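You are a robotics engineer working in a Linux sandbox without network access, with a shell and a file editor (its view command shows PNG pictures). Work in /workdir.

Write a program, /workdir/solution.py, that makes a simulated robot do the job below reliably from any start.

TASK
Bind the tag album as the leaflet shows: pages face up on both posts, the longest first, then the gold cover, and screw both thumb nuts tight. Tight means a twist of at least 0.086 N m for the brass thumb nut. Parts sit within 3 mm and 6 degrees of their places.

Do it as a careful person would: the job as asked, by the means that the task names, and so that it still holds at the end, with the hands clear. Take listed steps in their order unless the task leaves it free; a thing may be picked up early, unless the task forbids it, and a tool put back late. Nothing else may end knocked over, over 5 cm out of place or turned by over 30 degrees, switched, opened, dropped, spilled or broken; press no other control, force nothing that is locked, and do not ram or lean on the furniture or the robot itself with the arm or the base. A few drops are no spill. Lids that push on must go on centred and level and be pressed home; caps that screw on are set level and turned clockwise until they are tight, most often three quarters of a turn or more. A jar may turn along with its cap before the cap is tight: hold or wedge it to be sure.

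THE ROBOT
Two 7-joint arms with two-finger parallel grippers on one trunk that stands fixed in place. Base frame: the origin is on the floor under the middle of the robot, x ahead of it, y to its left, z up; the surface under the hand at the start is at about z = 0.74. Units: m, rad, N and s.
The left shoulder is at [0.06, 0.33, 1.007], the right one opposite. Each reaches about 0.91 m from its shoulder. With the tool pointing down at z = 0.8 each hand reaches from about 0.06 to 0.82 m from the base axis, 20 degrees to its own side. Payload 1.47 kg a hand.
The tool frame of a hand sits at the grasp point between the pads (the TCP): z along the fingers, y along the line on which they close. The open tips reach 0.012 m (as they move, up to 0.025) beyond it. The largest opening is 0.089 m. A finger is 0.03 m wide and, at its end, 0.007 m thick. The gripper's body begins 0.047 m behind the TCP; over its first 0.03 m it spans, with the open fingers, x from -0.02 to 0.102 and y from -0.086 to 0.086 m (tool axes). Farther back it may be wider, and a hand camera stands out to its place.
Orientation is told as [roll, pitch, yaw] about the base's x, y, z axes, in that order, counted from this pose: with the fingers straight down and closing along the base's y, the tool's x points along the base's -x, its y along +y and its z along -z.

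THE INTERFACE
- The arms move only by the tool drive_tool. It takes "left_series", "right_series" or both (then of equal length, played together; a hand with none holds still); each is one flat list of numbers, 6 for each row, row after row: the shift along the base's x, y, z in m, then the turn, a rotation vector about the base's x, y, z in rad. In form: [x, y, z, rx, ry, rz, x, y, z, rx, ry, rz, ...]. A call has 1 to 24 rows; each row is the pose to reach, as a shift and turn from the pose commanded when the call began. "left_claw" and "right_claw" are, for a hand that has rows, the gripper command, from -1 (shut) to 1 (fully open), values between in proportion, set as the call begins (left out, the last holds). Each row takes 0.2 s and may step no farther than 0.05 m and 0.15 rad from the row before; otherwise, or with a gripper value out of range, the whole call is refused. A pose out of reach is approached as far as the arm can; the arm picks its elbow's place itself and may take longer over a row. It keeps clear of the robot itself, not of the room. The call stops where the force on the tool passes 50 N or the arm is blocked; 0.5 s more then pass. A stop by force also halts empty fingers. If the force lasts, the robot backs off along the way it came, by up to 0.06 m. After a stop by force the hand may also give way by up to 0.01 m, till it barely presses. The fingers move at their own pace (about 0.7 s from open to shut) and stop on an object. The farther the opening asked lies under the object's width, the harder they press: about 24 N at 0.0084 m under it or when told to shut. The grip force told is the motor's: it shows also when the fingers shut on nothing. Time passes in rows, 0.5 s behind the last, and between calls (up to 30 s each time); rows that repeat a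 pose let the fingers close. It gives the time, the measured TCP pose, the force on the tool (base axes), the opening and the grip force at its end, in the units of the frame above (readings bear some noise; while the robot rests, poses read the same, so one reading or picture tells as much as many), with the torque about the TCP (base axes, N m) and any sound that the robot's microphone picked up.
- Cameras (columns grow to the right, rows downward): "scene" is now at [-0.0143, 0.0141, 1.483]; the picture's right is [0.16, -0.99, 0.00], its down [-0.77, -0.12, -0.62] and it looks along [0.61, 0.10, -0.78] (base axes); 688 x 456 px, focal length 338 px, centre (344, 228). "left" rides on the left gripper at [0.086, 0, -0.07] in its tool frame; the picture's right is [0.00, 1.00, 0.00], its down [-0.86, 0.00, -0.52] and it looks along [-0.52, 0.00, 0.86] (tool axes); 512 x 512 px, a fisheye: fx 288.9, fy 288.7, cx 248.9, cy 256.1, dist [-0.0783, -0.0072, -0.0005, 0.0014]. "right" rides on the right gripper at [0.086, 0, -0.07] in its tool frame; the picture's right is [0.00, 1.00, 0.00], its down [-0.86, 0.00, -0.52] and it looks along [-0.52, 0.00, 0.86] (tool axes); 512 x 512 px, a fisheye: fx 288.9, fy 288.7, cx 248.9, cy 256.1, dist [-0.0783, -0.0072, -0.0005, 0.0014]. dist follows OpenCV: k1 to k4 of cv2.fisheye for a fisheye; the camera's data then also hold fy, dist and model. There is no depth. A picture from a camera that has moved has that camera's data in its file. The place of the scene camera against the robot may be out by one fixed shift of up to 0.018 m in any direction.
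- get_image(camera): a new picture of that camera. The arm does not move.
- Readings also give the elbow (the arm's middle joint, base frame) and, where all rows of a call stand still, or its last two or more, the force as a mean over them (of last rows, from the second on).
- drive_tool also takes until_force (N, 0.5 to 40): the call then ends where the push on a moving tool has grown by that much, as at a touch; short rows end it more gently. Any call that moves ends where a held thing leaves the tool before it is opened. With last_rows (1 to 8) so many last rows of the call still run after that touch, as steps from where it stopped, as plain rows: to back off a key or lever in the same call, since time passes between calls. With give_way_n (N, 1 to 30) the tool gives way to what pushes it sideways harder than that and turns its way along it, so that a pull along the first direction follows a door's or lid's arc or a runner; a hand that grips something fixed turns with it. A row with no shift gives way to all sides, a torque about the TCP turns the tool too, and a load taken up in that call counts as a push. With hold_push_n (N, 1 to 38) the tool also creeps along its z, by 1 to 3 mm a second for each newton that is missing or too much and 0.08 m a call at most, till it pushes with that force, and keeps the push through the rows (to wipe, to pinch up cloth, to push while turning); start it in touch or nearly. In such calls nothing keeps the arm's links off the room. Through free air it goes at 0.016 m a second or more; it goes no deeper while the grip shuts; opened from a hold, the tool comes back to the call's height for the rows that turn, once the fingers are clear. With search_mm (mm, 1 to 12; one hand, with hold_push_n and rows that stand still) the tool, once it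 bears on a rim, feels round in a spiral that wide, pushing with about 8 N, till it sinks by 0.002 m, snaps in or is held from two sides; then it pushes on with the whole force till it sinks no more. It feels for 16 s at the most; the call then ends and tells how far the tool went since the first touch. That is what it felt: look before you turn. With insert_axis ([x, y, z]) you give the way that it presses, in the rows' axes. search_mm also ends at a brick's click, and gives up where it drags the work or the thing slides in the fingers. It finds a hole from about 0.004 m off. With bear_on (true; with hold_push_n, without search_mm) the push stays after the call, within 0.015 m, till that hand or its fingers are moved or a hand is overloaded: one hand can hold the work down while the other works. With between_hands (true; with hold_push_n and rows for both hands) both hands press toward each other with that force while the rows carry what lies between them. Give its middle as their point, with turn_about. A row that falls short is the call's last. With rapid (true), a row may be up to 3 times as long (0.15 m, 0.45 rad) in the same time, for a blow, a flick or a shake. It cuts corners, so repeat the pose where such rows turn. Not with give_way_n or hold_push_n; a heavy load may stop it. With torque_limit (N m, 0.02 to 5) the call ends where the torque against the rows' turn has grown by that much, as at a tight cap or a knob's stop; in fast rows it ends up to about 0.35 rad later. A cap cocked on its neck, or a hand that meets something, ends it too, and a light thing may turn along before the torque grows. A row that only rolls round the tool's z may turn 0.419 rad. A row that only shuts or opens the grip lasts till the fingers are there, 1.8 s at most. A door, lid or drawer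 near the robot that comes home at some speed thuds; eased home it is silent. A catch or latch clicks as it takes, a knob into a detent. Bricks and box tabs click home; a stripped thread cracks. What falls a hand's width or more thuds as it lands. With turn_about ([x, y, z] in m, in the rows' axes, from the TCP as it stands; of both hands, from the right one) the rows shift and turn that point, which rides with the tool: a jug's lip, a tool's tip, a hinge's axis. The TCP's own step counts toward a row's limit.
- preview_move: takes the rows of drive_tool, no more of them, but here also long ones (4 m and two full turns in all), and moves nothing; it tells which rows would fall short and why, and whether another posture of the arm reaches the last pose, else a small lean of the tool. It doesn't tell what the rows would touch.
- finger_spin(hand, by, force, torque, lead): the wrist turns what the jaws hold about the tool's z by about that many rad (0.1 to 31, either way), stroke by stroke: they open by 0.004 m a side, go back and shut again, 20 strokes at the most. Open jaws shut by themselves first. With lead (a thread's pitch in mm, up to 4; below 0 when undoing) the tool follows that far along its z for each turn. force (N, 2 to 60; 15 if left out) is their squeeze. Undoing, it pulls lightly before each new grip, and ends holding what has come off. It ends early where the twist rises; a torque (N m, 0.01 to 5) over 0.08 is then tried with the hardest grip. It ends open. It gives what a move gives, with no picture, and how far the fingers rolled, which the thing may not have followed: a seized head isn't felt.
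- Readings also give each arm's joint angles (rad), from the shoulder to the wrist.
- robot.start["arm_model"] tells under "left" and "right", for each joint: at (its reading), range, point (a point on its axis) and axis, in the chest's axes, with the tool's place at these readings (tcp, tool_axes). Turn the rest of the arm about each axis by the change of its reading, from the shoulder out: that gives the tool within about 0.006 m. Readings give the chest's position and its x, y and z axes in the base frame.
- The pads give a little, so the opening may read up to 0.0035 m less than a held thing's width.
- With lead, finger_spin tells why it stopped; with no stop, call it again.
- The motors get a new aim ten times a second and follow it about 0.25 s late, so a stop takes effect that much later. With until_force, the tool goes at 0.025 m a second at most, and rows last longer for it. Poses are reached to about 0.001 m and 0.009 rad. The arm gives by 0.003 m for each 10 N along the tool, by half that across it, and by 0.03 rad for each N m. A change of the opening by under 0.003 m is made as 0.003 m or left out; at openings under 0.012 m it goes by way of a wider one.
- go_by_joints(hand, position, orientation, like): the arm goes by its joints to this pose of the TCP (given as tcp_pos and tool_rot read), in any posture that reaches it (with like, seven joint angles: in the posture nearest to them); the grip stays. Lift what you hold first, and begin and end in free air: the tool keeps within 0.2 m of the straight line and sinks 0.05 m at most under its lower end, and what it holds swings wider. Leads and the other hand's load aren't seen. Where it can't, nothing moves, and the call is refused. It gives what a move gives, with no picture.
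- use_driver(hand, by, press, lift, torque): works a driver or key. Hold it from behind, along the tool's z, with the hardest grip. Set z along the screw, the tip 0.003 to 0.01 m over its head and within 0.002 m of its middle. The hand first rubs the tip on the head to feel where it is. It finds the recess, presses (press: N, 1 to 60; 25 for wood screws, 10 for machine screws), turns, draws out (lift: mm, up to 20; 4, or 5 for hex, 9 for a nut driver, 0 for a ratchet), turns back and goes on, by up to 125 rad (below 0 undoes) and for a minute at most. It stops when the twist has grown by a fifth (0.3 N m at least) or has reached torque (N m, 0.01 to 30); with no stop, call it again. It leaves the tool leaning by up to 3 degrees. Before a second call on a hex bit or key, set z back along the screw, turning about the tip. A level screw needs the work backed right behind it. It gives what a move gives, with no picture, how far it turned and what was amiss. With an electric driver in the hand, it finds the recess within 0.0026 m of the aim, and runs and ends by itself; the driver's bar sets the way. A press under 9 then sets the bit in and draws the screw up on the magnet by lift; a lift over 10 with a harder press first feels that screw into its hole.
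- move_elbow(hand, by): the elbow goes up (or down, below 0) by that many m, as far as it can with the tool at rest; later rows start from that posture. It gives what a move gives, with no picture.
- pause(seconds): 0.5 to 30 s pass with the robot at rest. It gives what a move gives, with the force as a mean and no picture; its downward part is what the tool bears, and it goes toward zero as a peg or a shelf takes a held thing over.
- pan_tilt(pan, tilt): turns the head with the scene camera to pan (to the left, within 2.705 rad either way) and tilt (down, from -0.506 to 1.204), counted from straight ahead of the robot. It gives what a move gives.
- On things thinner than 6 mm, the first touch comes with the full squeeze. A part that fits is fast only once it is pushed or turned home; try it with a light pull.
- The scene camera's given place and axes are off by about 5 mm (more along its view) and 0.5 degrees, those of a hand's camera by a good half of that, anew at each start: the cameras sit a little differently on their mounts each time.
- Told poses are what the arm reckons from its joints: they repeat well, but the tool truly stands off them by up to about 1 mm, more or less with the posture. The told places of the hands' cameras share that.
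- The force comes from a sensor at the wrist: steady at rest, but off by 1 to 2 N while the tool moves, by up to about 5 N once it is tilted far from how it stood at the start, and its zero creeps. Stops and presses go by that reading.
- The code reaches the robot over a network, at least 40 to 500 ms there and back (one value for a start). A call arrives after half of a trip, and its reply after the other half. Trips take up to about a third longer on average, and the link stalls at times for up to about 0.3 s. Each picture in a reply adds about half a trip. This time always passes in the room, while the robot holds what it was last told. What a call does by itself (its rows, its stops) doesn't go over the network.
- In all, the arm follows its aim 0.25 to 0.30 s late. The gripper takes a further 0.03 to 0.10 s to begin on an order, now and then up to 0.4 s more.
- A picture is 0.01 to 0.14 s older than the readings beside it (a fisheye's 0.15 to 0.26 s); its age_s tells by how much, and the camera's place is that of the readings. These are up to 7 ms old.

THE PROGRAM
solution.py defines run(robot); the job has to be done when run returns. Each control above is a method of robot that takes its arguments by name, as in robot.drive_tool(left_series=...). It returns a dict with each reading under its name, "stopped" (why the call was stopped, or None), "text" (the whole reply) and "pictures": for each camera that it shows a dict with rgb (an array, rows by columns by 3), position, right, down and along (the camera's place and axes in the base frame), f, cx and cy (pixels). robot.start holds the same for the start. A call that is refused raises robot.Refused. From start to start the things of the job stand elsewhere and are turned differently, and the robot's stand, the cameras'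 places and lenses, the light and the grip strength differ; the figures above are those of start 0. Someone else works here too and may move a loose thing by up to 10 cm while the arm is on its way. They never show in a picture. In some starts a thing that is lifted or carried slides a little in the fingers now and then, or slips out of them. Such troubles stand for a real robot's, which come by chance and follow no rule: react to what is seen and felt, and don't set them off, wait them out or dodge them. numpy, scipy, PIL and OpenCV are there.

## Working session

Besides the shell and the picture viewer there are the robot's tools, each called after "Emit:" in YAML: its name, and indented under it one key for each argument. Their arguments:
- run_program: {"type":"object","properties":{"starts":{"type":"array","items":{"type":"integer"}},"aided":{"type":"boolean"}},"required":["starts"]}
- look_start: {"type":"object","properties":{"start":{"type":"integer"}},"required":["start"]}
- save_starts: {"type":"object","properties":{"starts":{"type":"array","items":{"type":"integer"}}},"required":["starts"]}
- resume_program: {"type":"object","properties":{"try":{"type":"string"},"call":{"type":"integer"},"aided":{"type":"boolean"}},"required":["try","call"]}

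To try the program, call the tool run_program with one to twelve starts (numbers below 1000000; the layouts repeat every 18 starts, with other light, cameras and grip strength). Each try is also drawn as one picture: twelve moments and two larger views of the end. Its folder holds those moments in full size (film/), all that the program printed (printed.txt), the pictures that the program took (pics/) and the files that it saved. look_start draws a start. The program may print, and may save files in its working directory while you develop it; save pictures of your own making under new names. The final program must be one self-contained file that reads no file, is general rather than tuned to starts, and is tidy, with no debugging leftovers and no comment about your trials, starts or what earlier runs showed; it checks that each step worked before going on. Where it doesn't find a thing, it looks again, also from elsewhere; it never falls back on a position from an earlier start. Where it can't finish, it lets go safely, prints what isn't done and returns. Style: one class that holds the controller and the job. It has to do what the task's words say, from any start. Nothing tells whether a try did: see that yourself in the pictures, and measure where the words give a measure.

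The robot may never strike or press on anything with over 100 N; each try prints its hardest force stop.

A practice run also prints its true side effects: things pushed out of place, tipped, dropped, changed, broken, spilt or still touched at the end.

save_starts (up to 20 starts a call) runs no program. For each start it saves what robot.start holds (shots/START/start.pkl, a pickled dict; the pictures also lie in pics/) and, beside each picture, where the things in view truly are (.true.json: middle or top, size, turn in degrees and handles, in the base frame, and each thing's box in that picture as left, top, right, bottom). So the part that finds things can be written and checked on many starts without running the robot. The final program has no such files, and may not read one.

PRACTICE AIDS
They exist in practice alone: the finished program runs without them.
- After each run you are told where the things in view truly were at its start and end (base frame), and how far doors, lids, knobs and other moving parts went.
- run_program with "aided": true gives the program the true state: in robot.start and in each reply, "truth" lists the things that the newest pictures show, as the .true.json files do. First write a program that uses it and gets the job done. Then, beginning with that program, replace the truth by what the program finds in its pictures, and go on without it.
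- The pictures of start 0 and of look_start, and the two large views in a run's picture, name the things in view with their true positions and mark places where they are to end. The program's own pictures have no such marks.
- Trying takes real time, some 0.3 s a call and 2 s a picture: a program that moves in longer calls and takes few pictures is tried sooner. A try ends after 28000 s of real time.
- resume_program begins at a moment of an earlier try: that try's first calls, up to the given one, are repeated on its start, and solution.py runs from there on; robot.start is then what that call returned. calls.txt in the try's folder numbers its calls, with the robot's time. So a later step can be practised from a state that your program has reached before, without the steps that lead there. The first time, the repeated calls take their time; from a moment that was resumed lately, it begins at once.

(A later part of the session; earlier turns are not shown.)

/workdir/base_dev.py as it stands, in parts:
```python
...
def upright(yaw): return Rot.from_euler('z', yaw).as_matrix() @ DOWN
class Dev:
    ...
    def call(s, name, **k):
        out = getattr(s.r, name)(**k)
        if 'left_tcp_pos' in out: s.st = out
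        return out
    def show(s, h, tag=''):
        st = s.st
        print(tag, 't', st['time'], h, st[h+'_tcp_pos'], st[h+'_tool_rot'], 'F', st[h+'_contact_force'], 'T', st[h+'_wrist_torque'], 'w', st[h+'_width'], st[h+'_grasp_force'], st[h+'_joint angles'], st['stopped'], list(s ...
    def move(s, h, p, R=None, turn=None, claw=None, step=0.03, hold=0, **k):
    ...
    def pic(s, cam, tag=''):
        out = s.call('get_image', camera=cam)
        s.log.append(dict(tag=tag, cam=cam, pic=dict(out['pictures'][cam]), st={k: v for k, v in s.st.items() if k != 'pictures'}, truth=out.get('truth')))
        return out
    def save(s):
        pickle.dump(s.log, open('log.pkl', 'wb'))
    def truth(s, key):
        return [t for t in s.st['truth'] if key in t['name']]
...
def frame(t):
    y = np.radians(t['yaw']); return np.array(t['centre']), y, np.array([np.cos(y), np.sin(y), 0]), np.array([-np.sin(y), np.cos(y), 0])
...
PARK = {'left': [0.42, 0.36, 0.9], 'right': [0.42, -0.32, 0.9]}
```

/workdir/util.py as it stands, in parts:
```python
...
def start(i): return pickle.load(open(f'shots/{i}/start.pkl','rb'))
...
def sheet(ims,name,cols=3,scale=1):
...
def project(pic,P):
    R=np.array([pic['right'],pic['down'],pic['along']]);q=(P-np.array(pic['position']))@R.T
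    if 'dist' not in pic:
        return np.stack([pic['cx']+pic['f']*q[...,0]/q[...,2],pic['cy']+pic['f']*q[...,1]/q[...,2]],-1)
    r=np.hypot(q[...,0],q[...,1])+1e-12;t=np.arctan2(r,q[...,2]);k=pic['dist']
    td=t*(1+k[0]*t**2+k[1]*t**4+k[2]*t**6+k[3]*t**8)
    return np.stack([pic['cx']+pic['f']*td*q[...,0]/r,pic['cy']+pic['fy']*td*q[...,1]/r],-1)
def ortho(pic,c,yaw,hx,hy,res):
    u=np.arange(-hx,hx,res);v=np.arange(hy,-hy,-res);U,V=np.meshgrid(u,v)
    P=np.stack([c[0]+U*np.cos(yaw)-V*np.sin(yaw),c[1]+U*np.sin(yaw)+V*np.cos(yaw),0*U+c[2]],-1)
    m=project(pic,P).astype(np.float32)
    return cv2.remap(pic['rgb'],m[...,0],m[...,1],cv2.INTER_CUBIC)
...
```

Emit:
resume_program:
  try: "006_start1"
  call: 193
  aided: true

```text
start 1: the program ran to its end; ended at 374 s after 38 calls; force stops 0; side effects: album red is still touched; album green is still touched; album nut is still touched; picture: runs/007_start1/film.png
truly, at the start (base frame, m): album back middle [0.57, 0.098, 0.751], turned -95.0 degrees; red album page middle [0.507, -0.119, 0.757], turned -90.0 degrees; green album page middle [0.66, 0.279, 0.757], turned -90.0 degrees; white album page middle [0.488, 0.28, 0.757], turned -90.0 degrees; blue album page middle [0.679, -0.118, 0.757], turned -90.0 degrees; pink album page middle [0.574, 0.279, 0.757], turned -90.0 degrees; gold album cover middle [0.593, -0.119, 0.757], turned -90.0 degrees; brass thumb nut middle [0.479, 0.038, 0.747], turned -18.0 degrees; brass thumb nut middle [0.616, -0.195, 0.747], turned 153.0 degrees; page rest middle [0.574, 0.279, 0.748], turned -90.0 degrees; white joy topper middle [0.505, -0.29, 0.765], turned -90.0 degrees; silver jewel middle [0.58, -0.33, 0.765], turned -90.0 degrees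; page rest middle [0.593, -0.119, 0.748], turned -90.0 degrees; rainbow trimmings board middle [0.59, -0.29, 0.751], turned -90.0 degrees; thick rainbow tag middle [0.655, -0.257, 0.763], turned -90.0 degrees; berry sprig middle [0.635, -0.329, 0.765], turned -90.0 degrees
truly, at the end (base frame, m): album back middle [0.572, 0.101, 0.751], turned -95.0 degrees; red album page middle [0.572, 0.106, 0.744], turned -95.0 degrees; green album page middle [0.573, 0.112, 0.746], turned -95.0 degrees; white album page middle [0.573, 0.117, 0.749], turned -95.0 degrees; blue album page middle [0.574, 0.123, 0.751], turned -95.0 degrees; pink album page middle [0.575, 0.128, 0.753], turned -94.0 degrees; gold album cover middle [0.575, 0.133, 0.756], turned -95.0 degrees; brass thumb nut middle [0.56, 0.165, 0.764], turned -153.0 degrees; page rest middle [0.574, 0.279, 0.748], turned -90.0 degrees; page rest middle [0.593, -0.118, 0.748], turned -89.0 degrees; album leaflet middle [0.849, 0.031, 0.873], turned -92.0 degrees; thick rainbow tag middle [0.655, -0.257, 0.763], turned -90.0 degrees; rainbow trimmings board middle [0.59, -0.29, 0.751], turned -90.0 degrees; white joy topper middle [0.505, -0.29, 0.765], turned -90.0 degrees; berry sprig middle [0.635, -0.329, 0.765], turned -90.0 degrees; fir sprig middle [0.69, -0.328, 0.765], turned -90.0 degrees
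.5 0.7843 -1.58 [0.8, 0.0, -0.1] 0.18 28.3 [-0.7, 0.2, 9.4] 0.764 -140.0 -95.0  
step 342.6 0.7843 -1.784 [0.7, -0.7, 0.0] 0.04 28.0 [-0.7, 0.2, 9.4] 0.764 -141.0 -95.0  
step 343.9 0.7842 -1.981 [1.1, -1.7, -0.1] 0.07 28.3 [-0.7, 0.1, 9.5] 0.764 -141.0 -95.0  
step 345.1 0.7842 -2.175 [1.0, -0.5, 0.1] 0.14 27.6 [-0.8, 0.1, 9.8] 0.764 -142.0 -95.0  
step 346.2 0.7842 -2.381 [1.0, 0.0, -0.1] 0.14 27.6 [-1.2, 0.1, 9.7] 0.764 -143.0 -95.0  
step 347.3 0.7842 -2.58 [-0.9, 0.8, 0.2] 0.06 27.9 [-0.7, 0.1, 9.8] 0.764 -143.0 -95.0  
step 348.4 0.7843 -2.779 [-1.6, 0.9, 1.9] 0.08 27.7 [-0.4, 0.2, 9.4] 0.764 -144.0 -95.0  
step 349.6 0.7842 -2.981 [0.5, 0.1, 0.1] 0.17 28.1 [-0.6, 0.2, 9.7] 0.764 -144.0 -95.0  
step 350.7 0.7842 3.107 [0.4, 0.2, -0.1] 0.16 28.0 [-0.6, 0.0, 9.4] 0.764 -145.0 -95.0  
step 351.8 0.7844 2.901 [0.6, 0.5, -0.1] 0.07 28.0 [-0.7, -0.1, 9.5] 0.764 -146.0 -95.0  
step 353.1 0.7844 2.7 [0.4, 2.3, 0.0] 0.09 28.5 [-0.7, 0.0, 9.6] 0.764 -146.0 -95.0  
open 354.2 0.7843 2.698 [0.2, -0.1, -0.1] 0.01 0.0 [-0.6, 0.2, 9.3] 0.764 -146.0 -95.0  
back 356.5 0.7838 -0.776 [0.2, -0.2, 0.0] 0.0 0.0 [-0.5, 0.3, 9.2] 0.764 -146.0 -95.0  
grip 357.9 0.7842 -0.778 [0.9, 1.1, 0.0] 0.03 27.8 [-0.6, -0.1, 9.6] 0.764 -146.0 -95.0  
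step 359.0 0.7841 -0.977 [0.7, 2.1, -0.1] 0.1 27.7 [-0.7, 0.0, 9.8] 0.764 -146.0 -95.0  
step 360.1 0.7841 -1.181 [0.4, 0.9, 0.4] 0.07 27.6 [-0.6, 0.2, 9.1] 0.764 -146.0 -95.0  
step 361.2 0.7841 -1.38 [0.8, 0.0, -0.1] 0.08 27.8 [-0.5, -0.2, 9.6] 0.764 -147.0 -95.0  
step 362.4 0.7841 -1.576 [0.7, -0.3, 0.0] 0.18 28.1 [-0.7, 0.1, 9.5] 0.764 -148.0 -95.0  
step 363.5 0.7841 -1.782 [0.7, -0.3, 0.0] 0.1 27.8 [-0.5, 0.0, 9.4] 0.764 -149.0 -95.0  
step 364.6 0.7842 -1.984 [0.8, 0.1, 0.1] 0.05 27.8 [-0.5, 0.0, 9.2] 0.764 -149.0 -95.0  
step 365.8 0.7842 -2.185 [0.8, -0.3, 0.0] 0.07 28.0 [-0.8, 0.2, 9.4] 0.764 -149.0 -95.0  
step 366.9 0.7843 -2.379 [0.2, -0.4, 0.0] 0.13 28.4 [-0.5, 0.1, 9.6] 0.764 -150.0 -95.0  
step 368.1 0.7843 -2.58 [0.3, -0.4, -0.1] 0.11 28.1 [-0.6, 0.1, 9.4] 0.764 -151.0 -95.0  
step 369.2 0.7846 -2.784 [-0.1, -0.5, -0.1] 0.05 27.7 [-0.6, -0.1, 9.8] 0.764 -151.0 -95.0  
step 370.3 0.7846 -2.981 [0.3, -0.4, 0.0] 0.07 27.9 [-0.6, 0.0, 9.7] 0.764 -152.0 -95.0  
step 371.4 0.7846 3.106 [0.5, -0.4, 0.1] 0.12 27.5 [-1.0, 0.1, 9.5] 0.764 -152.0 -95.0  
step 372.6 0.7846 2.901 [-0.9, -0.2, 0.2] 0.12 28.1 [-0.7, -0.1, 9.6] 0.764 -153.0 -95.0  
step 373.7 0.7847 2.705 [-0.2, 1.5, 0.4] 0.06 27.9 [-0.5, 0.4, 9.3] 0.764 -153.0 -95.0
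```

```bash
cd /workdir; R=$(ls -d runs/* | tail -1); echo $R; head -16 $R/printed.txt | cut -c1-330
```

```text
runs/007_start1
pause 329.0 0.7842 2.706 [0.6, 0.0, 0.0] 0.03 27.7 [-0.8, -0.2, 9.6] 0.764 -98.0 -95.0  
pause 330.6 0.7842 2.706 [0.6, 0.0, -0.1] 0.03 28.0 [-1.0, 0.1, 9.7] 0.764 -98.0 -95.0  
pause 332.3 0.7842 2.706 [0.5, 0.0, -0.1] 0.02 28.0 [-0.7, 0.0, 9.6] 0.764 -98.0 -95.0  
open 333.5 0.7843 2.697 [0.1, -0.1, -0.1] 0.01 0.0 [-0.9, 0.2, 9.5] 0.764 -98.0 -95.0  
back 335.8 0.7843 -0.777 [0.0, -0.3, -0.2] 0.02 0.1 [-0.6, 0.1, 9.2] 0.764 -98.0 -95.0  
grip 336.9 0.7844 -0.778 [1.2, 0.9, -0.1] 0.05 27.8 [-0.9, 0.1, 9.7] 0.764 -98.0 -95.0  
step 338.1 0.7844 -0.979 [0.5, 0.6, 2.0] 0.11 27.7 [-0.6, 0.1, 9.6] 0.764 -110.0 -95.0  
step 339.2 0.7844 -1.178 [1.8, -0.1, 0.1] 0.13 28.5 [-0.8, 0.1, 9.5] 0.764 -121.0 -95.0  
step 340.3 0.7843 -1.379 [1.2, -0.2, -0.2] 0.12 28.3 [-0.9, -0.1, 9.6] 0.764 -133.0 -95.0  
step 341.5 0.7843 -1.58 [0.8, 0.0, -0.1] 0.18 28.3 [-0.7, 0.2, 9.4] 0.764 -140.0 -95.0  
step 342.6 0.7843 -1.784 [0.7, -0.7, 0.0] 0.04 28.0 [-0.7, 0.2, 9.4] 0.764 -141.0 -95.0  
step 343.9 0.7842 -1.981 [1.1, -1.7, -0.1] 0.07 28.3 [-0.7, 0.1, 9.5] 0.764 -141.0 -95.0  
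step 345.1 0.7842 -2.175 [1.0, -0.5, 0.1] 0.14 27.6 [-0.8, 0.1, 9.8] 0.764 -142.0 -95.0  
step 346.2 0.7842 -2.381 [1.0, 0.0, -0.1] 0.14 27.6 [-1.2, 0.1, 9.7] 0.764 -143.0 -95.0  
step 347.3 0.7842 -2.58 [-0.9, 0.8, 0.2] 0.06 27.9 [-0.7, 0.1, 9.8] 0.764 -143.0 -95.0  
step 348.4 0.7843 -2.779 [-1.6, 0.9, 1.9] 0.08 27.7 [-0.4, 0.2, 9.4] 0.764 -144.0 -95.0  
```

View /workdir/my/hold.png

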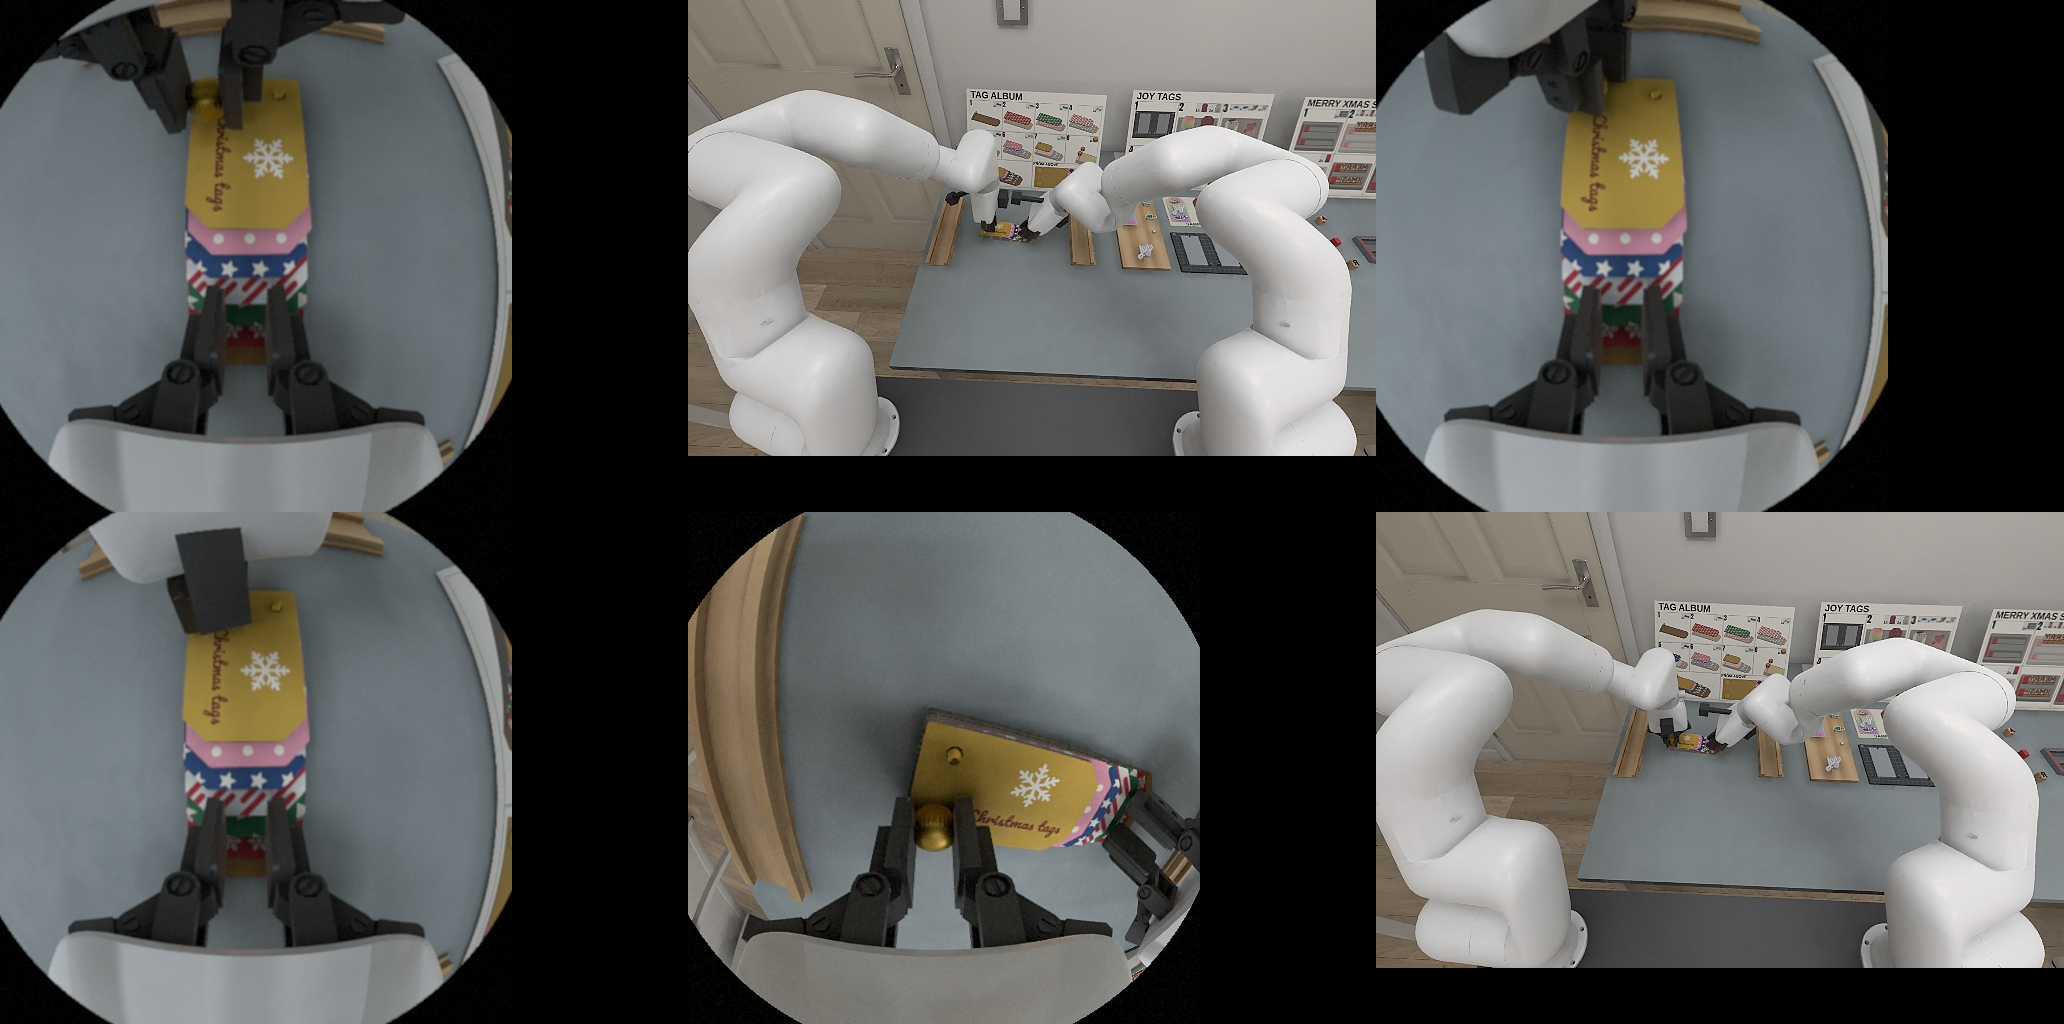

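```bash
cd /workdir
cat base_dev.py > solution.py; cat >> solution.py <<'E'
def run(robot):
    d = Dev(robot)
    SUR = {'left': [0.53, 0.20, 0.94], 'right': [0.53, -0.22, 0.94]}
    SH = {'left': np.array([.06, .33]), 'right': np.array([.06, -.33])}
    d.call('go_by_joints', hand='right', position=PARK['right'], orientation=[0, 0, -1.57], like=[0, 0, 0, 2.3, 0, 0.8, -1.57])
    d.call('go_by_joints', hand='left', position=SUR['left'], orientation=[0, 0, -1.57], like=[0.27, 0, 0, 2.0, 0, 0.8, 1.8]); d.show('left')
    def clip(h, p):
        p = np.array(p, float); v = p[:2] - SH[h]; n = np.linalg.norm(v)
        if n > .705: p[:2] = SH[h] + v*.705/n
        return p
    for h, names in (('left', ['white album', 'pink', 'green']), ('right', ['red', 'gold', 'blue'])):
        d.move(h, SUR[h], upright(-1.57), step=.045); d.pic(h, 'survey')
        c, yaw, ux, uy = frame(d.truth(names[0])[0])
        for dy, tilt, z in [(0, (0, 0), .07), (-1.3, (0, 0.35), .08), (-2.6, (0, 0), .07), (-1.3, (0.4, 0), .08), (0, (-.35, 0), .09), (0, (0.4, 0), .07)]:
            R = Rot.from_rotvec([*tilt, 0]).as_matrix() @ upright(yaw + dy)
            d.move(h, c - R @ [0.05, 0, z], R, step=.045); d.pic(h, 'cal '+names[0])
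        for n in names[1:] + ['back']:
            c, yaw, ux, uy = frame(d.truth(n)[0])
            d.move(h, clip(h, c + [0, 0, .05 if n == 'back' else .035]), upright(yaw), claw=.55, step=.045); d.pic(h, 'near '+n)
        for t in d.truth('thumb'):
            c = np.array(t['centre'])
            if (h == 'left') == (c[1] > -.05):
                d.move(h, clip(h, c + [0, 0, .06]), upright(-1.57), claw=-.3, step=.045); d.pic(h, 'nut')
        if h == 'left': d.move(h, PARK[h], upright(-1.57), step=.045)
    d.save()
E
```

```text
(no output)
```

Emit:
run_program:
  starts: [3,5,6,11,12,17]
  aided: true

```text
start 3: the program ran to its end; ended at 73 s after 47 calls; force stops 0; side effects: none; picture: runs/008_start3/film.png
truly, at the start (base frame, m): album back middle [0.585, 0.019, 0.751], turned -102.0 degrees; red album page middle [0.55, -0.173, 0.757], turned -95.0 degrees; green album page middle [0.651, 0.189, 0.757], turned -82.0 degrees; white album page middle [0.481, 0.166, 0.757], turned -82.0 degrees; blue album page middle [0.721, -0.187, 0.757], turned -95.0 degrees; pink album page middle [0.566, 0.177, 0.757], turned -82.0 degrees; gold album cover middle [0.636, -0.18, 0.757], turned -95.0 degrees; brass thumb nut middle [0.667, 0.06, 0.747], turned 154.0 degrees; brass thumb nut middle [0.513, 0.029, 0.747], turned -119.0 degrees; white joy topper middle [0.555, -0.34, 0.765], turned -90.0 degrees; page rest middle [0.566, 0.177, 0.748], turned -82.0 degrees; page rest middle [0.636, -0.18, 0.748], turned -95.0 degrees; rainbow trimmings board middle [0.64, -0.34, 0.751], turned -90.0 degrees; thick rainbow tag middle [0.705, -0.307, 0.763], turned -90.0 degrees; berry sprig middle [0.685, -0.379, 0.765], turned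 -90.0 degrees
truly, at the end (base frame, m): album back middle [0.585, 0.019, 0.751], turned -102.0 degrees; red album page middle [0.55, -0.173, 0.757], turned -95.0 degrees; green album page middle [0.651, 0.189, 0.757], turned -82.0 degrees; white album page middle [0.481, 0.166, 0.757], turned -82.0 degrees; blue album page middle [0.721, -0.187, 0.757], turned -95.0 degrees; pink album page middle [0.566, 0.177, 0.757], turned -82.0 degrees; gold album cover middle [0.636, -0.18, 0.757], turned -95.0 degrees; brass thumb nut middle [0.667, 0.06, 0.747], turned 154.0 degrees; brass thumb nut middle [0.513, 0.029, 0.747], turned -119.0 degrees; page rest middle [0.566, 0.177, 0.748], turned -82.0 degrees; page rest middle [0.636, -0.18, 0.748], turned -95.0 degrees; album leaflet middle [0.91, -0.014, 0.873], turned -93.0 degrees; thick rainbow tag middle [0.705, -0.307, 0.763], turned -90.0 degrees; white joy topper middle [0.555, -0.34, 0.765], turned -90.0 degrees; rainbow trimmings board middle [0.64, -0.34, 0.751], turned -90.0 degrees; berry sprig middle [0.685, -0.379, 0.765], turned -90.0 degrees
 t 8.2 left [0.53, 0.1999, 0.9403] [0.0, 0.002, -1.571] F [-0.3, 0.0, 0.0] T [0.0, -0.05, -0.01] w 0.0888 0.0 [0.321, 0.086, -0.052, 2.019, 0.003, 1.037, 1.838] None []

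start 5: the program ran to its end; ended at 57 s after 47 calls; force stops 0; side effects: none; picture: runs/008_start5/film.png
truly, at the start (base frame, m): album back middle [0.61, 0.007, 0.751], turned -82.0 degrees; red album page middle [0.446, -0.172, 0.757], turned -91.0 degrees; green album page middle [0.704, 0.182, 0.757], turned -92.0 degrees; white album page middle [0.532, 0.188, 0.757], turned -92.0 degrees; blue album page middle [0.618, -0.176, 0.757], turned -91.0 degrees; pink album page middle [0.618, 0.185, 0.757], turned -92.0 degrees; gold album cover middle [0.532, -0.174, 0.757], turned -91.0 degrees; brass thumb nut middle [0.771, 0.042, 0.747], turned -113.0 degrees; brass thumb nut middle [0.505, 0.031, 0.747], turned -162.0 degrees; page rest middle [0.532, -0.174, 0.748], turned -91.0 degrees; white joy topper middle [0.555, -0.34, 0.765], turned -90.0 degrees; rainbow trimmings board middle [0.64, -0.34, 0.751], turned -90.0 degrees; thick rainbow tag middle [0.705, -0.307, 0.763], turned -90.0 degrees; berry sprig middle [0.685, -0.379, 0.765], turned -90.0 degrees; page rest middle [0.618, 0.185, 0.748], turned -92.0 degrees; fir sprig middle [0.74, -0.378, 0.765], turned -90.0 degrees
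truly, at the end (base frame, m): album back middle [0.61, 0.007, 0.751], turned -82.0 degrees; red album page middle [0.446, -0.172, 0.757], turned -91.0 degrees; green album page middle [0.704, 0.182, 0.757], turned -92.0 degrees; white album page middle [0.532, 0.188, 0.757], turned -92.0 degrees; blue album page middle [0.618, -0.176, 0.757], turned -91.0 degrees; pink album page middle [0.618, 0.185, 0.757], turned -92.0 degrees; gold album cover middle [0.532, -0.174, 0.757], turned -91.0 degrees; brass thumb nut middle [0.771, 0.042, 0.747], turned -113.0 degrees; brass thumb nut middle [0.505, 0.031, 0.747], turned -162.0 degrees; page rest middle [0.618, 0.185, 0.748], turned -92.0 degrees; page rest middle [0.532, -0.174, 0.748], turned -91.0 degrees; album leaflet middle [0.909, -0.067, 0.873], turned -87.0 degrees; thick rainbow tag middle [0.705, -0.307, 0.763], turned -90.0 degrees; rainbow trimmings board middle [0.64, -0.34, 0.751], turned -90.0 degrees
 t 7.9 left [0.5302, 0.2001, 0.9394] [-0.002, 0.002, -1.567] F [0.0, 0.0, 0.1] T [0.0, 0.01, -0.01] w 0.0889 0.1 [0.316, 0.089, -0.047, 2.016, 0.003, 1.038, 1.841] None []

start 6: the program ran to its end; ended at 63 s after 47 calls; force stops 0; side effects: none; picture: runs/008_start6/film.png
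truly, at the start (base frame, m): album back middle [0.621, -0.135, 0.751], turned -93.0 degrees; red album page middle [0.558, -0.318, 0.757], turned -93.0 degrees; green album page middle [0.716, 0.0, 0.757], turned -97.0 degrees; white album page middle [0.545, 0.02, 0.757], turned -97.0 degrees; blue album page middle [0.73, -0.328, 0.757], turned -93.0 degrees; pink album page middle [0.631, 0.01, 0.757], turned -97.0 degrees; gold album cover middle [0.644, -0.323, 0.757], turned -93.0 degrees; brass thumb nut middle [0.709, -0.131, 0.747], turned -128.0 degrees; brass thumb nut middle [0.51, -0.206, 0.747], turned -148.0 degrees; white joy topper middle [0.555, -0.49, 0.765], turned -90.0 degrees; rainbow trimmings board middle [0.64, -0.49, 0.751], turned -90.0 degrees; page rest middle [0.644, -0.323, 0.748], turned -93.0 degrees; thick rainbow tag middle [0.705, -0.457, 0.763], turned -90.0 degrees; berry sprig middle [0.685, -0.53, 0.765], turned -90.0 degrees; page rest middle [0.631, 0.01, 0.748], turned -97.0 degrees; fir sprig middle [0.74, -0.529, 0.765], turned -90.0 degrees
truly, at the end (base frame, m): album back middle [0.621, -0.135, 0.751], turned -93.0 degrees; red album page middle [0.558, -0.318, 0.757], turned -93.0 degrees; green album page middle [0.716, 0.0, 0.757], turned -97.0 degrees; white album page middle [0.545, 0.02, 0.757], turned -97.0 degrees; blue album page middle [0.73, -0.328, 0.757], turned -93.0 degrees; pink album page middle [0.631, 0.01, 0.757], turned -97.0 degrees; gold album cover middle [0.644, -0.323, 0.757], turned -93.0 degrees; brass thumb nut middle [0.709, -0.131, 0.747], turned -128.0 degrees; brass thumb nut middle [0.51, -0.206, 0.747], turned -148.0 degrees; page rest middle [0.644, -0.323, 0.748], turned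 -93.0 degrees; page rest middle [0.631, 0.01, 0.748], turned -97.0 degrees; white joy topper middle [0.555, -0.49, 0.765], turned -90.0 degrees; rainbow trimmings board middle [0.64, -0.49, 0.751], turned -90.0 degrees; thick rainbow tag middle [0.705, -0.457, 0.763], turned -90.0 degrees; album leaflet middle [0.899, -0.147, 0.873], turned -86.0 degrees
 t 11.1 left [0.5301, 0.2004, 0.9393] [-0.003, -0.004, -1.571] F [0.1, 0.0, 0.1] T [0.0, 0.0, -0.01] w 0.0888 0.0 [0.325, 0.087, -0.058, 2.019, 0.01, 1.038, 1.831] None []

start 11: the program ran to its end; ended at 60 s after 47 calls; force stops 0; side effects: none; picture: runs/008_start11/film.png
truly, at the start (base frame, m): album back middle [0.602, 0.001, 0.751], turned -71.0 degrees; red album page middle [0.518, -0.178, 0.757], turned -92.0 degrees; green album page middle [0.732, 0.147, 0.757], turned -100.0 degrees; white album page middle [0.563, 0.178, 0.757], turned -100.0 degrees; blue album page middle [0.69, -0.183, 0.757], turned -92.0 degrees; pink album page middle [0.648, 0.162, 0.757], turned -100.0 degrees; gold album cover middle [0.604, -0.181, 0.757], turned -92.0 degrees; brass thumb nut middle [0.474, 0.054, 0.747], turned -32.0 degrees; brass thumb nut middle [0.831, 0.218, 0.747], turned -27.0 degrees; page rest middle [0.604, -0.181, 0.748], turned -92.0 degrees; white joy topper middle [0.555, -0.34, 0.765], turned -90.0 degrees; rainbow trimmings board middle [0.64, -0.34, 0.751], turned -90.0 degrees; page rest middle [0.648, 0.162, 0.748], turned -100.0 degrees; thick rainbow tag middle [0.705, -0.307, 0.763], turned -90.0 degrees; berry sprig middle [0.685, -0.379, 0.765], turned -90.0 degrees
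truly, at the end (base frame, m): album back middle [0.602, 0.001, 0.751], turned -71.0 degrees; red album page middle [0.518, -0.178, 0.757], turned -92.0 degrees; green album page middle [0.732, 0.147, 0.757], turned -100.0 degrees; white album page middle [0.563, 0.178, 0.757], turned -100.0 degrees; blue album page middle [0.69, -0.183, 0.757], turned -92.0 degrees; pink album page middle [0.648, 0.162, 0.757], turned -100.0 degrees; gold album cover middle [0.604, -0.181, 0.757], turned -92.0 degrees; brass thumb nut middle [0.474, 0.054, 0.747], turned -32.0 degrees; brass thumb nut middle [0.831, 0.218, 0.747], turned -27.0 degrees; page rest middle [0.648, 0.162, 0.748], turned -100.0 degrees; page rest middle [0.604, -0.181, 0.748], turned -92.0 degrees; album leaflet middle [0.895, -0.063, 0.873], turned -89.0 degrees; thick rainbow tag middle [0.705, -0.307, 0.763], turned -90.0 degrees; white joy topper middle [0.555, -0.34, 0.765], turned -90.0 degrees; rainbow trimmings board middle [0.64, -0.34, 0.751], turned -90.0 degrees; berry sprig middle [0.685, -0.379, 0.765], turned -90.0 degrees
 t 8.4 left [0.5298, 0.1996, 0.9403] [-0.001, -0.002, -1.567] F [-0.1, 0.2, 0.0] T [-0.04, -0.01, 0.01] w 0.0888 0.0 [0.354, 0.087, -0.087, 2.018, 0.01, 1.04, 1.836] None []

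start 12: the program ran to its end; ended at 67 s after 47 calls; force stops 0; side effects: none; picture: runs/008_start12/film.png
truly, at the start (base frame, m): album back middle [0.539, 0.061, 0.751], turned -90.0 degrees; red album page middle [0.416, -0.087, 0.757], turned -111.0 degrees; green album page middle [0.683, 0.226, 0.757], turned -91.0 degrees; white album page middle [0.511, 0.23, 0.757], turned -91.0 degrees; blue album page middle [0.576, -0.149, 0.757], turned -111.0 degrees; pink album page middle [0.597, 0.228, 0.757], turned -91.0 degrees; gold album cover middle [0.496, -0.118, 0.757], turned -111.0 degrees; brass thumb nut middle [0.611, -0.006, 0.747], turned 180.0 degrees; brass thumb nut middle [0.401, 0.128, 0.747], turned -55.0 degrees; thick rainbow tag middle [0.655, -0.257, 0.763], turned -90.0 degrees; white joy topper middle [0.505, -0.29, 0.765], turned -90.0 degrees; rainbow trimmings board middle [0.59, -0.29, 0.751], turned -90.0 degrees; silver jewel middle [0.58, -0.33, 0.765], turned -90.0 degrees; berry sprig middle [0.635, -0.329, 0.765], turned -90.0 degrees; page rest middle [0.496, -0.118, 0.748], turned -111.0 degrees; fir sprig middle [0.69, -0.328, 0.765], turned -90.0 degrees
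truly, at the end (base frame, m): album back middle [0.539, 0.061, 0.751], turned -90.0 degrees; red album page middle [0.416, -0.087, 0.757], turned -111.0 degrees; green album page middle [0.683, 0.226, 0.757], turned -91.0 degrees; white album page middle [0.511, 0.23, 0.757], turned -91.0 degrees; blue album page middle [0.576, -0.149, 0.757], turned -111.0 degrees; pink album page middle [0.597, 0.228, 0.757], turned -91.0 degrees; gold album cover middle [0.496, -0.118, 0.757], turned -111.0 degrees; brass thumb nut middle [0.611, -0.006, 0.747], turned 180.0 degrees; brass thumb nut middle [0.401, 0.128, 0.747], turned -55.0 degrees; page rest middle [0.597, 0.228, 0.748], turned -91.0 degrees; page rest middle [0.496, -0.118, 0.748], turned -111.0 degrees; album leaflet middle [0.841, 0.048, 0.873], turned -91.0 degrees; thick rainbow tag middle [0.655, -0.257, 0.763], turned -90.0 degrees; white joy topper middle [0.505, -0.29, 0.765], turned -90.0 degrees; rainbow trimmings board middle [0.59, -0.29, 0.751], turned -90.0 degrees; fir sprig middle [0.69, -0.328, 0.765], turned -90.0 degrees
 t 8.0 left [0.53, 0.1994, 0.9399] [0.002, 0.002, -1.569] F [-0.3, 0.1, 0.2] T [-0.01, -0.04, 0.0] w 0.0888 0.1 [0.33, 0.086, -0.059, 2.019, 0.003, 1.035, 1.841] None []

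start 17: the program ran to its end; ended at 68 s after 45 calls; force stops 0; side effects: none; picture: runs/008_start17/film.png
truly, at the start (base frame, m): album back middle [0.649, -0.083, 0.751], turned -87.0 degrees; red album page middle [0.6, -0.26, 0.757], turned -99.0 degrees; green album page middle [0.676, 0.089, 0.757], turned -101.0 degrees; white album page middle [0.507, 0.121, 0.757], turned -101.0 degrees; blue album page middle [0.77, -0.286, 0.757], turned -99.0 degrees; pink album page middle [0.591, 0.105, 0.757], turned -101.0 degrees; gold album cover middle [0.685, -0.273, 0.757], turned -99.0 degrees; brass thumb nut middle [0.527, -0.091, 0.747], turned 100.0 degrees; brass thumb nut middle [0.673, -0.351, 0.747], turned 7.0 degrees; page rest middle [0.591, 0.105, 0.748], turned -101.0 degrees; white joy topper middle [0.605, -0.44, 0.765], turned -90.0 degrees; page rest middle [0.685, -0.273, 0.748], turned -99.0 degrees; silver jewel middle [0.68, -0.48, 0.765], turned -90.0 degrees
truly, at the end (base frame, m): album back middle [0.649, -0.083, 0.751], turned -87.0 degrees; red album page middle [0.6, -0.26, 0.757], turned -99.0 degrees; green album page middle [0.676, 0.089, 0.757], turned -101.0 degrees; white album page middle [0.507, 0.121, 0.757], turned -101.0 degrees; blue album page middle [0.77, -0.286, 0.757], turned -99.0 degrees; pink album page middle [0.591, 0.105, 0.757], turned -101.0 degrees; gold album cover middle [0.685, -0.273, 0.757], turned -99.0 degrees; brass thumb nut middle [0.527, -0.091, 0.747], turned 100.0 degrees; page rest middle [0.591, 0.105, 0.748], turned -101.0 degrees; page rest middle [0.685, -0.273, 0.748], turned -99.0 degrees; white joy topper middle [0.605, -0.44, 0.765], turned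 -90.0 degrees; rainbow trimmings board middle [0.69, -0.44, 0.751], turned -90.0 degrees; thick rainbow tag middle [0.755, -0.407, 0.763], turned -90.0 degrees; album leaflet middle [0.962, -0.109, 0.873], turned -87.0 degrees
 t 8.3 left [0.5302, 0.2005, 0.9395] [0.0, 0.0, -1.571] F [-0.2, 0.0, 0.1] T [0.0, -0.02, 0.0] w 0.0889 0.1 [0.344, 0.086, -0.079, 2.019, 0.009, 1.037, 1.833] None []
```

```bash
cd /workdir; ls runs; python3 -c "
from util import *
import glob
ims=[]
for r in sorted(glob.glob('runs/*'))[-6:]:
    L=pickle.load(open(r+'/log.pkl','rb'))
    ims+=[l['pic']['rgb'] for l in L if l['tag']=='survey']
sheet(ims,'a',4)
"
```

```text
002_start0
003_start1
004_start1
005_start1
006_start1
007_start1
008_start11
008_start12
008_start17
008_start3
008_start5
008_start6
```

View /workdir/my/a.png

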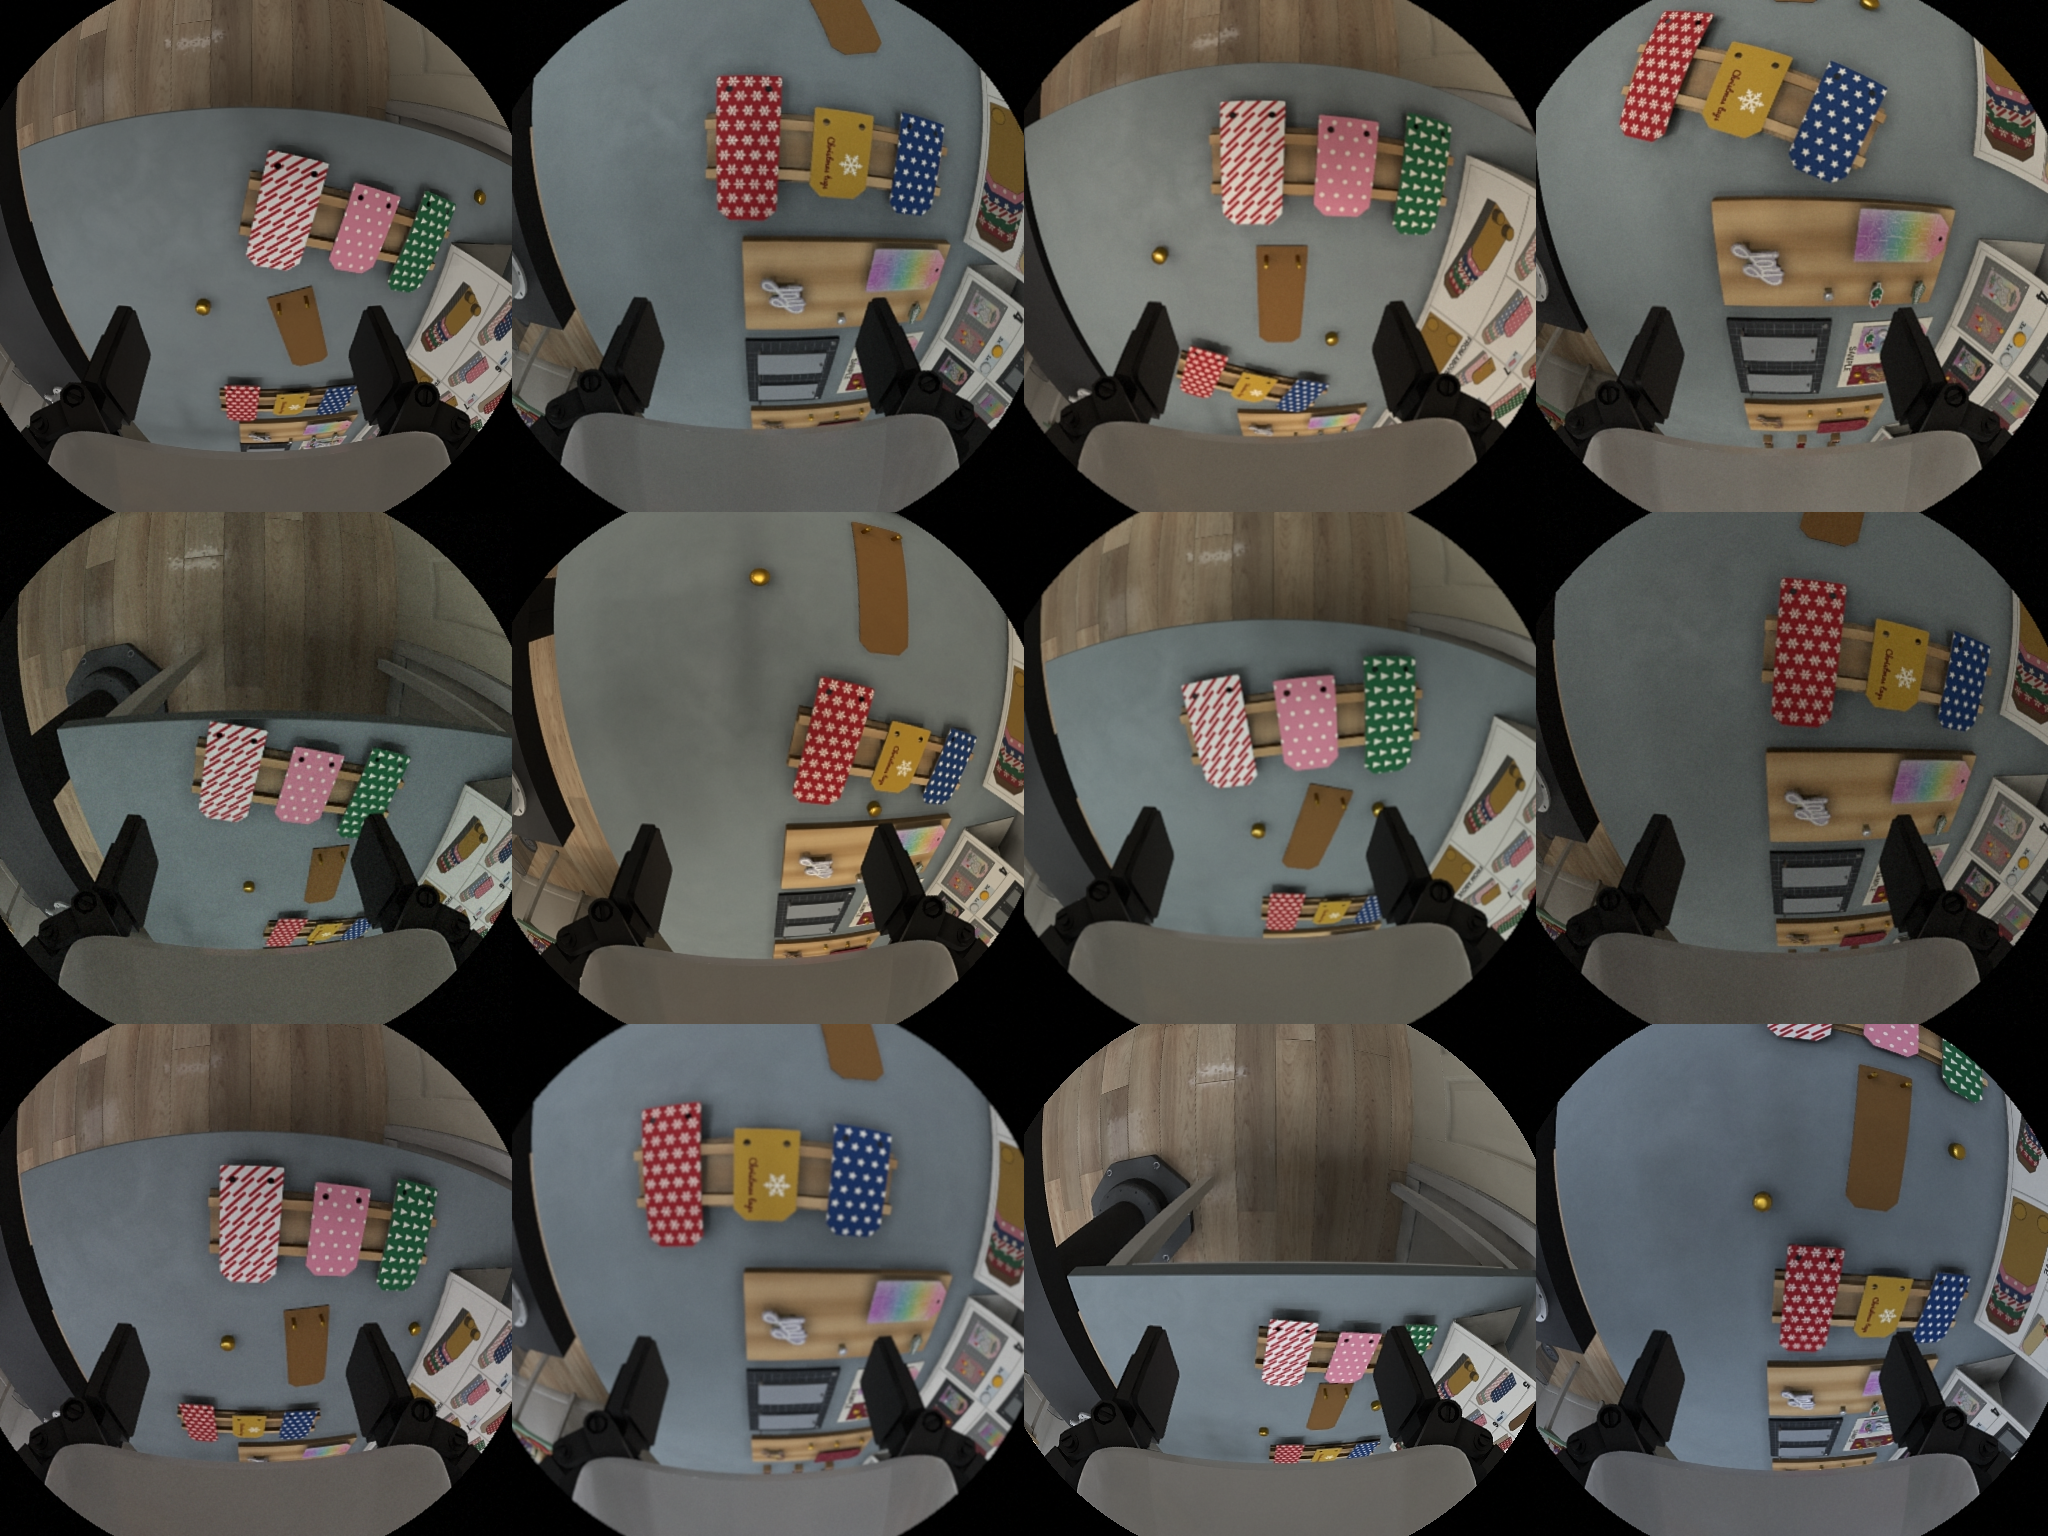

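```bash
cd /workdir; cat > col.py <<'E'
from util import *
import glob
np.set_printoptions(precision=2,suppress=True,linewidth=200)
D=[]
for i in range(18):
    s=start(i)
    for h in('left','right'): D.append((s['pictures'][h],truth(i)))
for r in sorted(glob.glob('runs/008*')):
    for l in pickle.load(open(r+'/log.pkl','rb')):
        if not l['tag'].startswith('cal'): D.append((l['pic'],truth(int(r.split('start')[1]))))
def feat(c):
    l=np.log(c+4.);return np.stack([l[...,0]-l[...,1],l[...,2]-l[...,1],l.mean(-1)],-1)
S={}
for pic,T in D:
    b=[t for t in T if 'back' in t['name']][0]['centre']
    o=ortho(pic,[b[0]-.1,b[1],.74],0,.2,.22,.004).reshape(-1,3);f=feat(o[o.min(1)>40]);tab=np.median(f[(np.abs(f[:,:2]-[-.08,.03]).max(1)<.15)],0)
    S.setdefault('table',[]).append(tab)
    S.setdefault('shell',[]).append(np.median(feat(pic['rgb'][470:500,200:300].reshape(-1,3)),0)-tab)
    for t in T:
        c=np.r_[t['centre'][:2],t['foot_top_z'][1]];uv=project(pic,c)
        if not(60<uv[0]<450 and 60<uv[1]<300):continue
        n=t['name']
        if not any(k in n for k in('album','nut','board')):continue
        o=ortho(pic,c,np.radians(t['yaw']),t['size'][0]*.35,t['size'][1]*.35,.0005).reshape(-1,3).astype(float)
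        f=feat(o)-tab;k=np.argsort(o[:,1]);m=len(k)
        if 'page' in n:
            S.setdefault(n+' dark',[]).append(np.median(f[k[:m//3]],0));S.setdefault(n+' light',[]).append(np.median(f[k[-m//10:]],0))
        S.setdefault(n+' mean',[]).append(feat(o.mean(0))-tab)
for k in sorted(S):
    a=np.array(S[k]);print('%-32s'%k,len(a),np.median(a,0),np.percentile(a,3,0),np.percentile(a,97,0))
E
python3 col.py
```

```text
album back mean                  47 [ 0.33 -0.42 -0.38] [ 0.22 -0.56 -0.69] [ 0.39 -0.24 -0.24]
blue album page dark             23 [-0.46  0.55 -0.89] [-0.53  0.52 -1.51] [-0.37  0.59 -0.71]
blue album page light            23 [ 0.06 -0.    0.35] [-0.03 -0.07  0.03] [0.09 0.15 0.53]
blue album page mean             23 [-0.2   0.34 -0.46] [-0.22  0.3  -0.93] [-0.13  0.36 -0.3 ]
brass thumb nut mean             64 [ 0.24 -0.66 -0.29] [ 0.14 -0.98 -0.6 ] [ 0.32 -0.27 -0.04]
gold album cover mean            34 [ 0.3  -0.79 -0.14] [ 0.28 -0.88 -0.65] [ 0.31 -0.75 -0.03]
green album page dark            18 [-0.8  -0.43 -0.85] [-0.96 -0.46 -1.18] [-0.48 -0.35 -0.58]
green album page light           18 [-0.03 -0.11  0.39] [-0.19 -0.2   0.03] [ 0.04 -0.03  0.6 ]
green album page mean            18 [-0.4  -0.29 -0.38] [-0.51 -0.31 -0.64] [-0.31 -0.23 -0.26]
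pink album page dark             39 [0.53 0.12 0.11] [ 0.45  0.1  -0.47] [0.56 0.19 0.32]
pink album page light            39 [0.3  0.02 0.36] [ 0.12 -0.02  0.16] [0.43 0.08 0.65]
pink album page mean             39 [0.48 0.1  0.16] [ 0.4   0.09 -0.14] [0.5  0.17 0.4 ]
rainbow trimmings board mean     16 [ 0.21 -0.23  0.02] [ 0.2  -0.24 -0.11] [ 0.22 -0.21  0.17]
red album page dark              32 [ 1.39  0.11 -0.71] [ 1.11  0.04 -0.91] [ 1.5   0.16 -0.45]
red album page light             32 [ 0.3  -0.06  0.34] [ 0.24 -0.08  0.26] [ 0.41 -0.03  0.44]
red album page mean              32 [ 0.76 -0.01 -0.17] [ 0.7  -0.02 -0.35] [ 0.8   0.01 -0.08]
shell                            95 [ 0.08 -0.05 -0.03] [ 0.01 -0.1  -0.32] [ 0.12 -0.02  0.24]
table                            95 [-0.06  0.    4.7 ] [-0.12 -0.07  4.47] [0.01 0.09 4.87]
white album page dark            35 [ 0.65  0.   -0.2 ] [ 0.38 -0.02 -0.69] [1.26 0.18 0.08]
white album page light           35 [ 0.11 -0.03  0.51] [-0.02 -0.04  0.43] [0.18 0.03 0.75]
white album page mean            35 [ 0.32 -0.02  0.23] [ 0.24 -0.03  0.12] [0.35 0.05 0.4 ]
```

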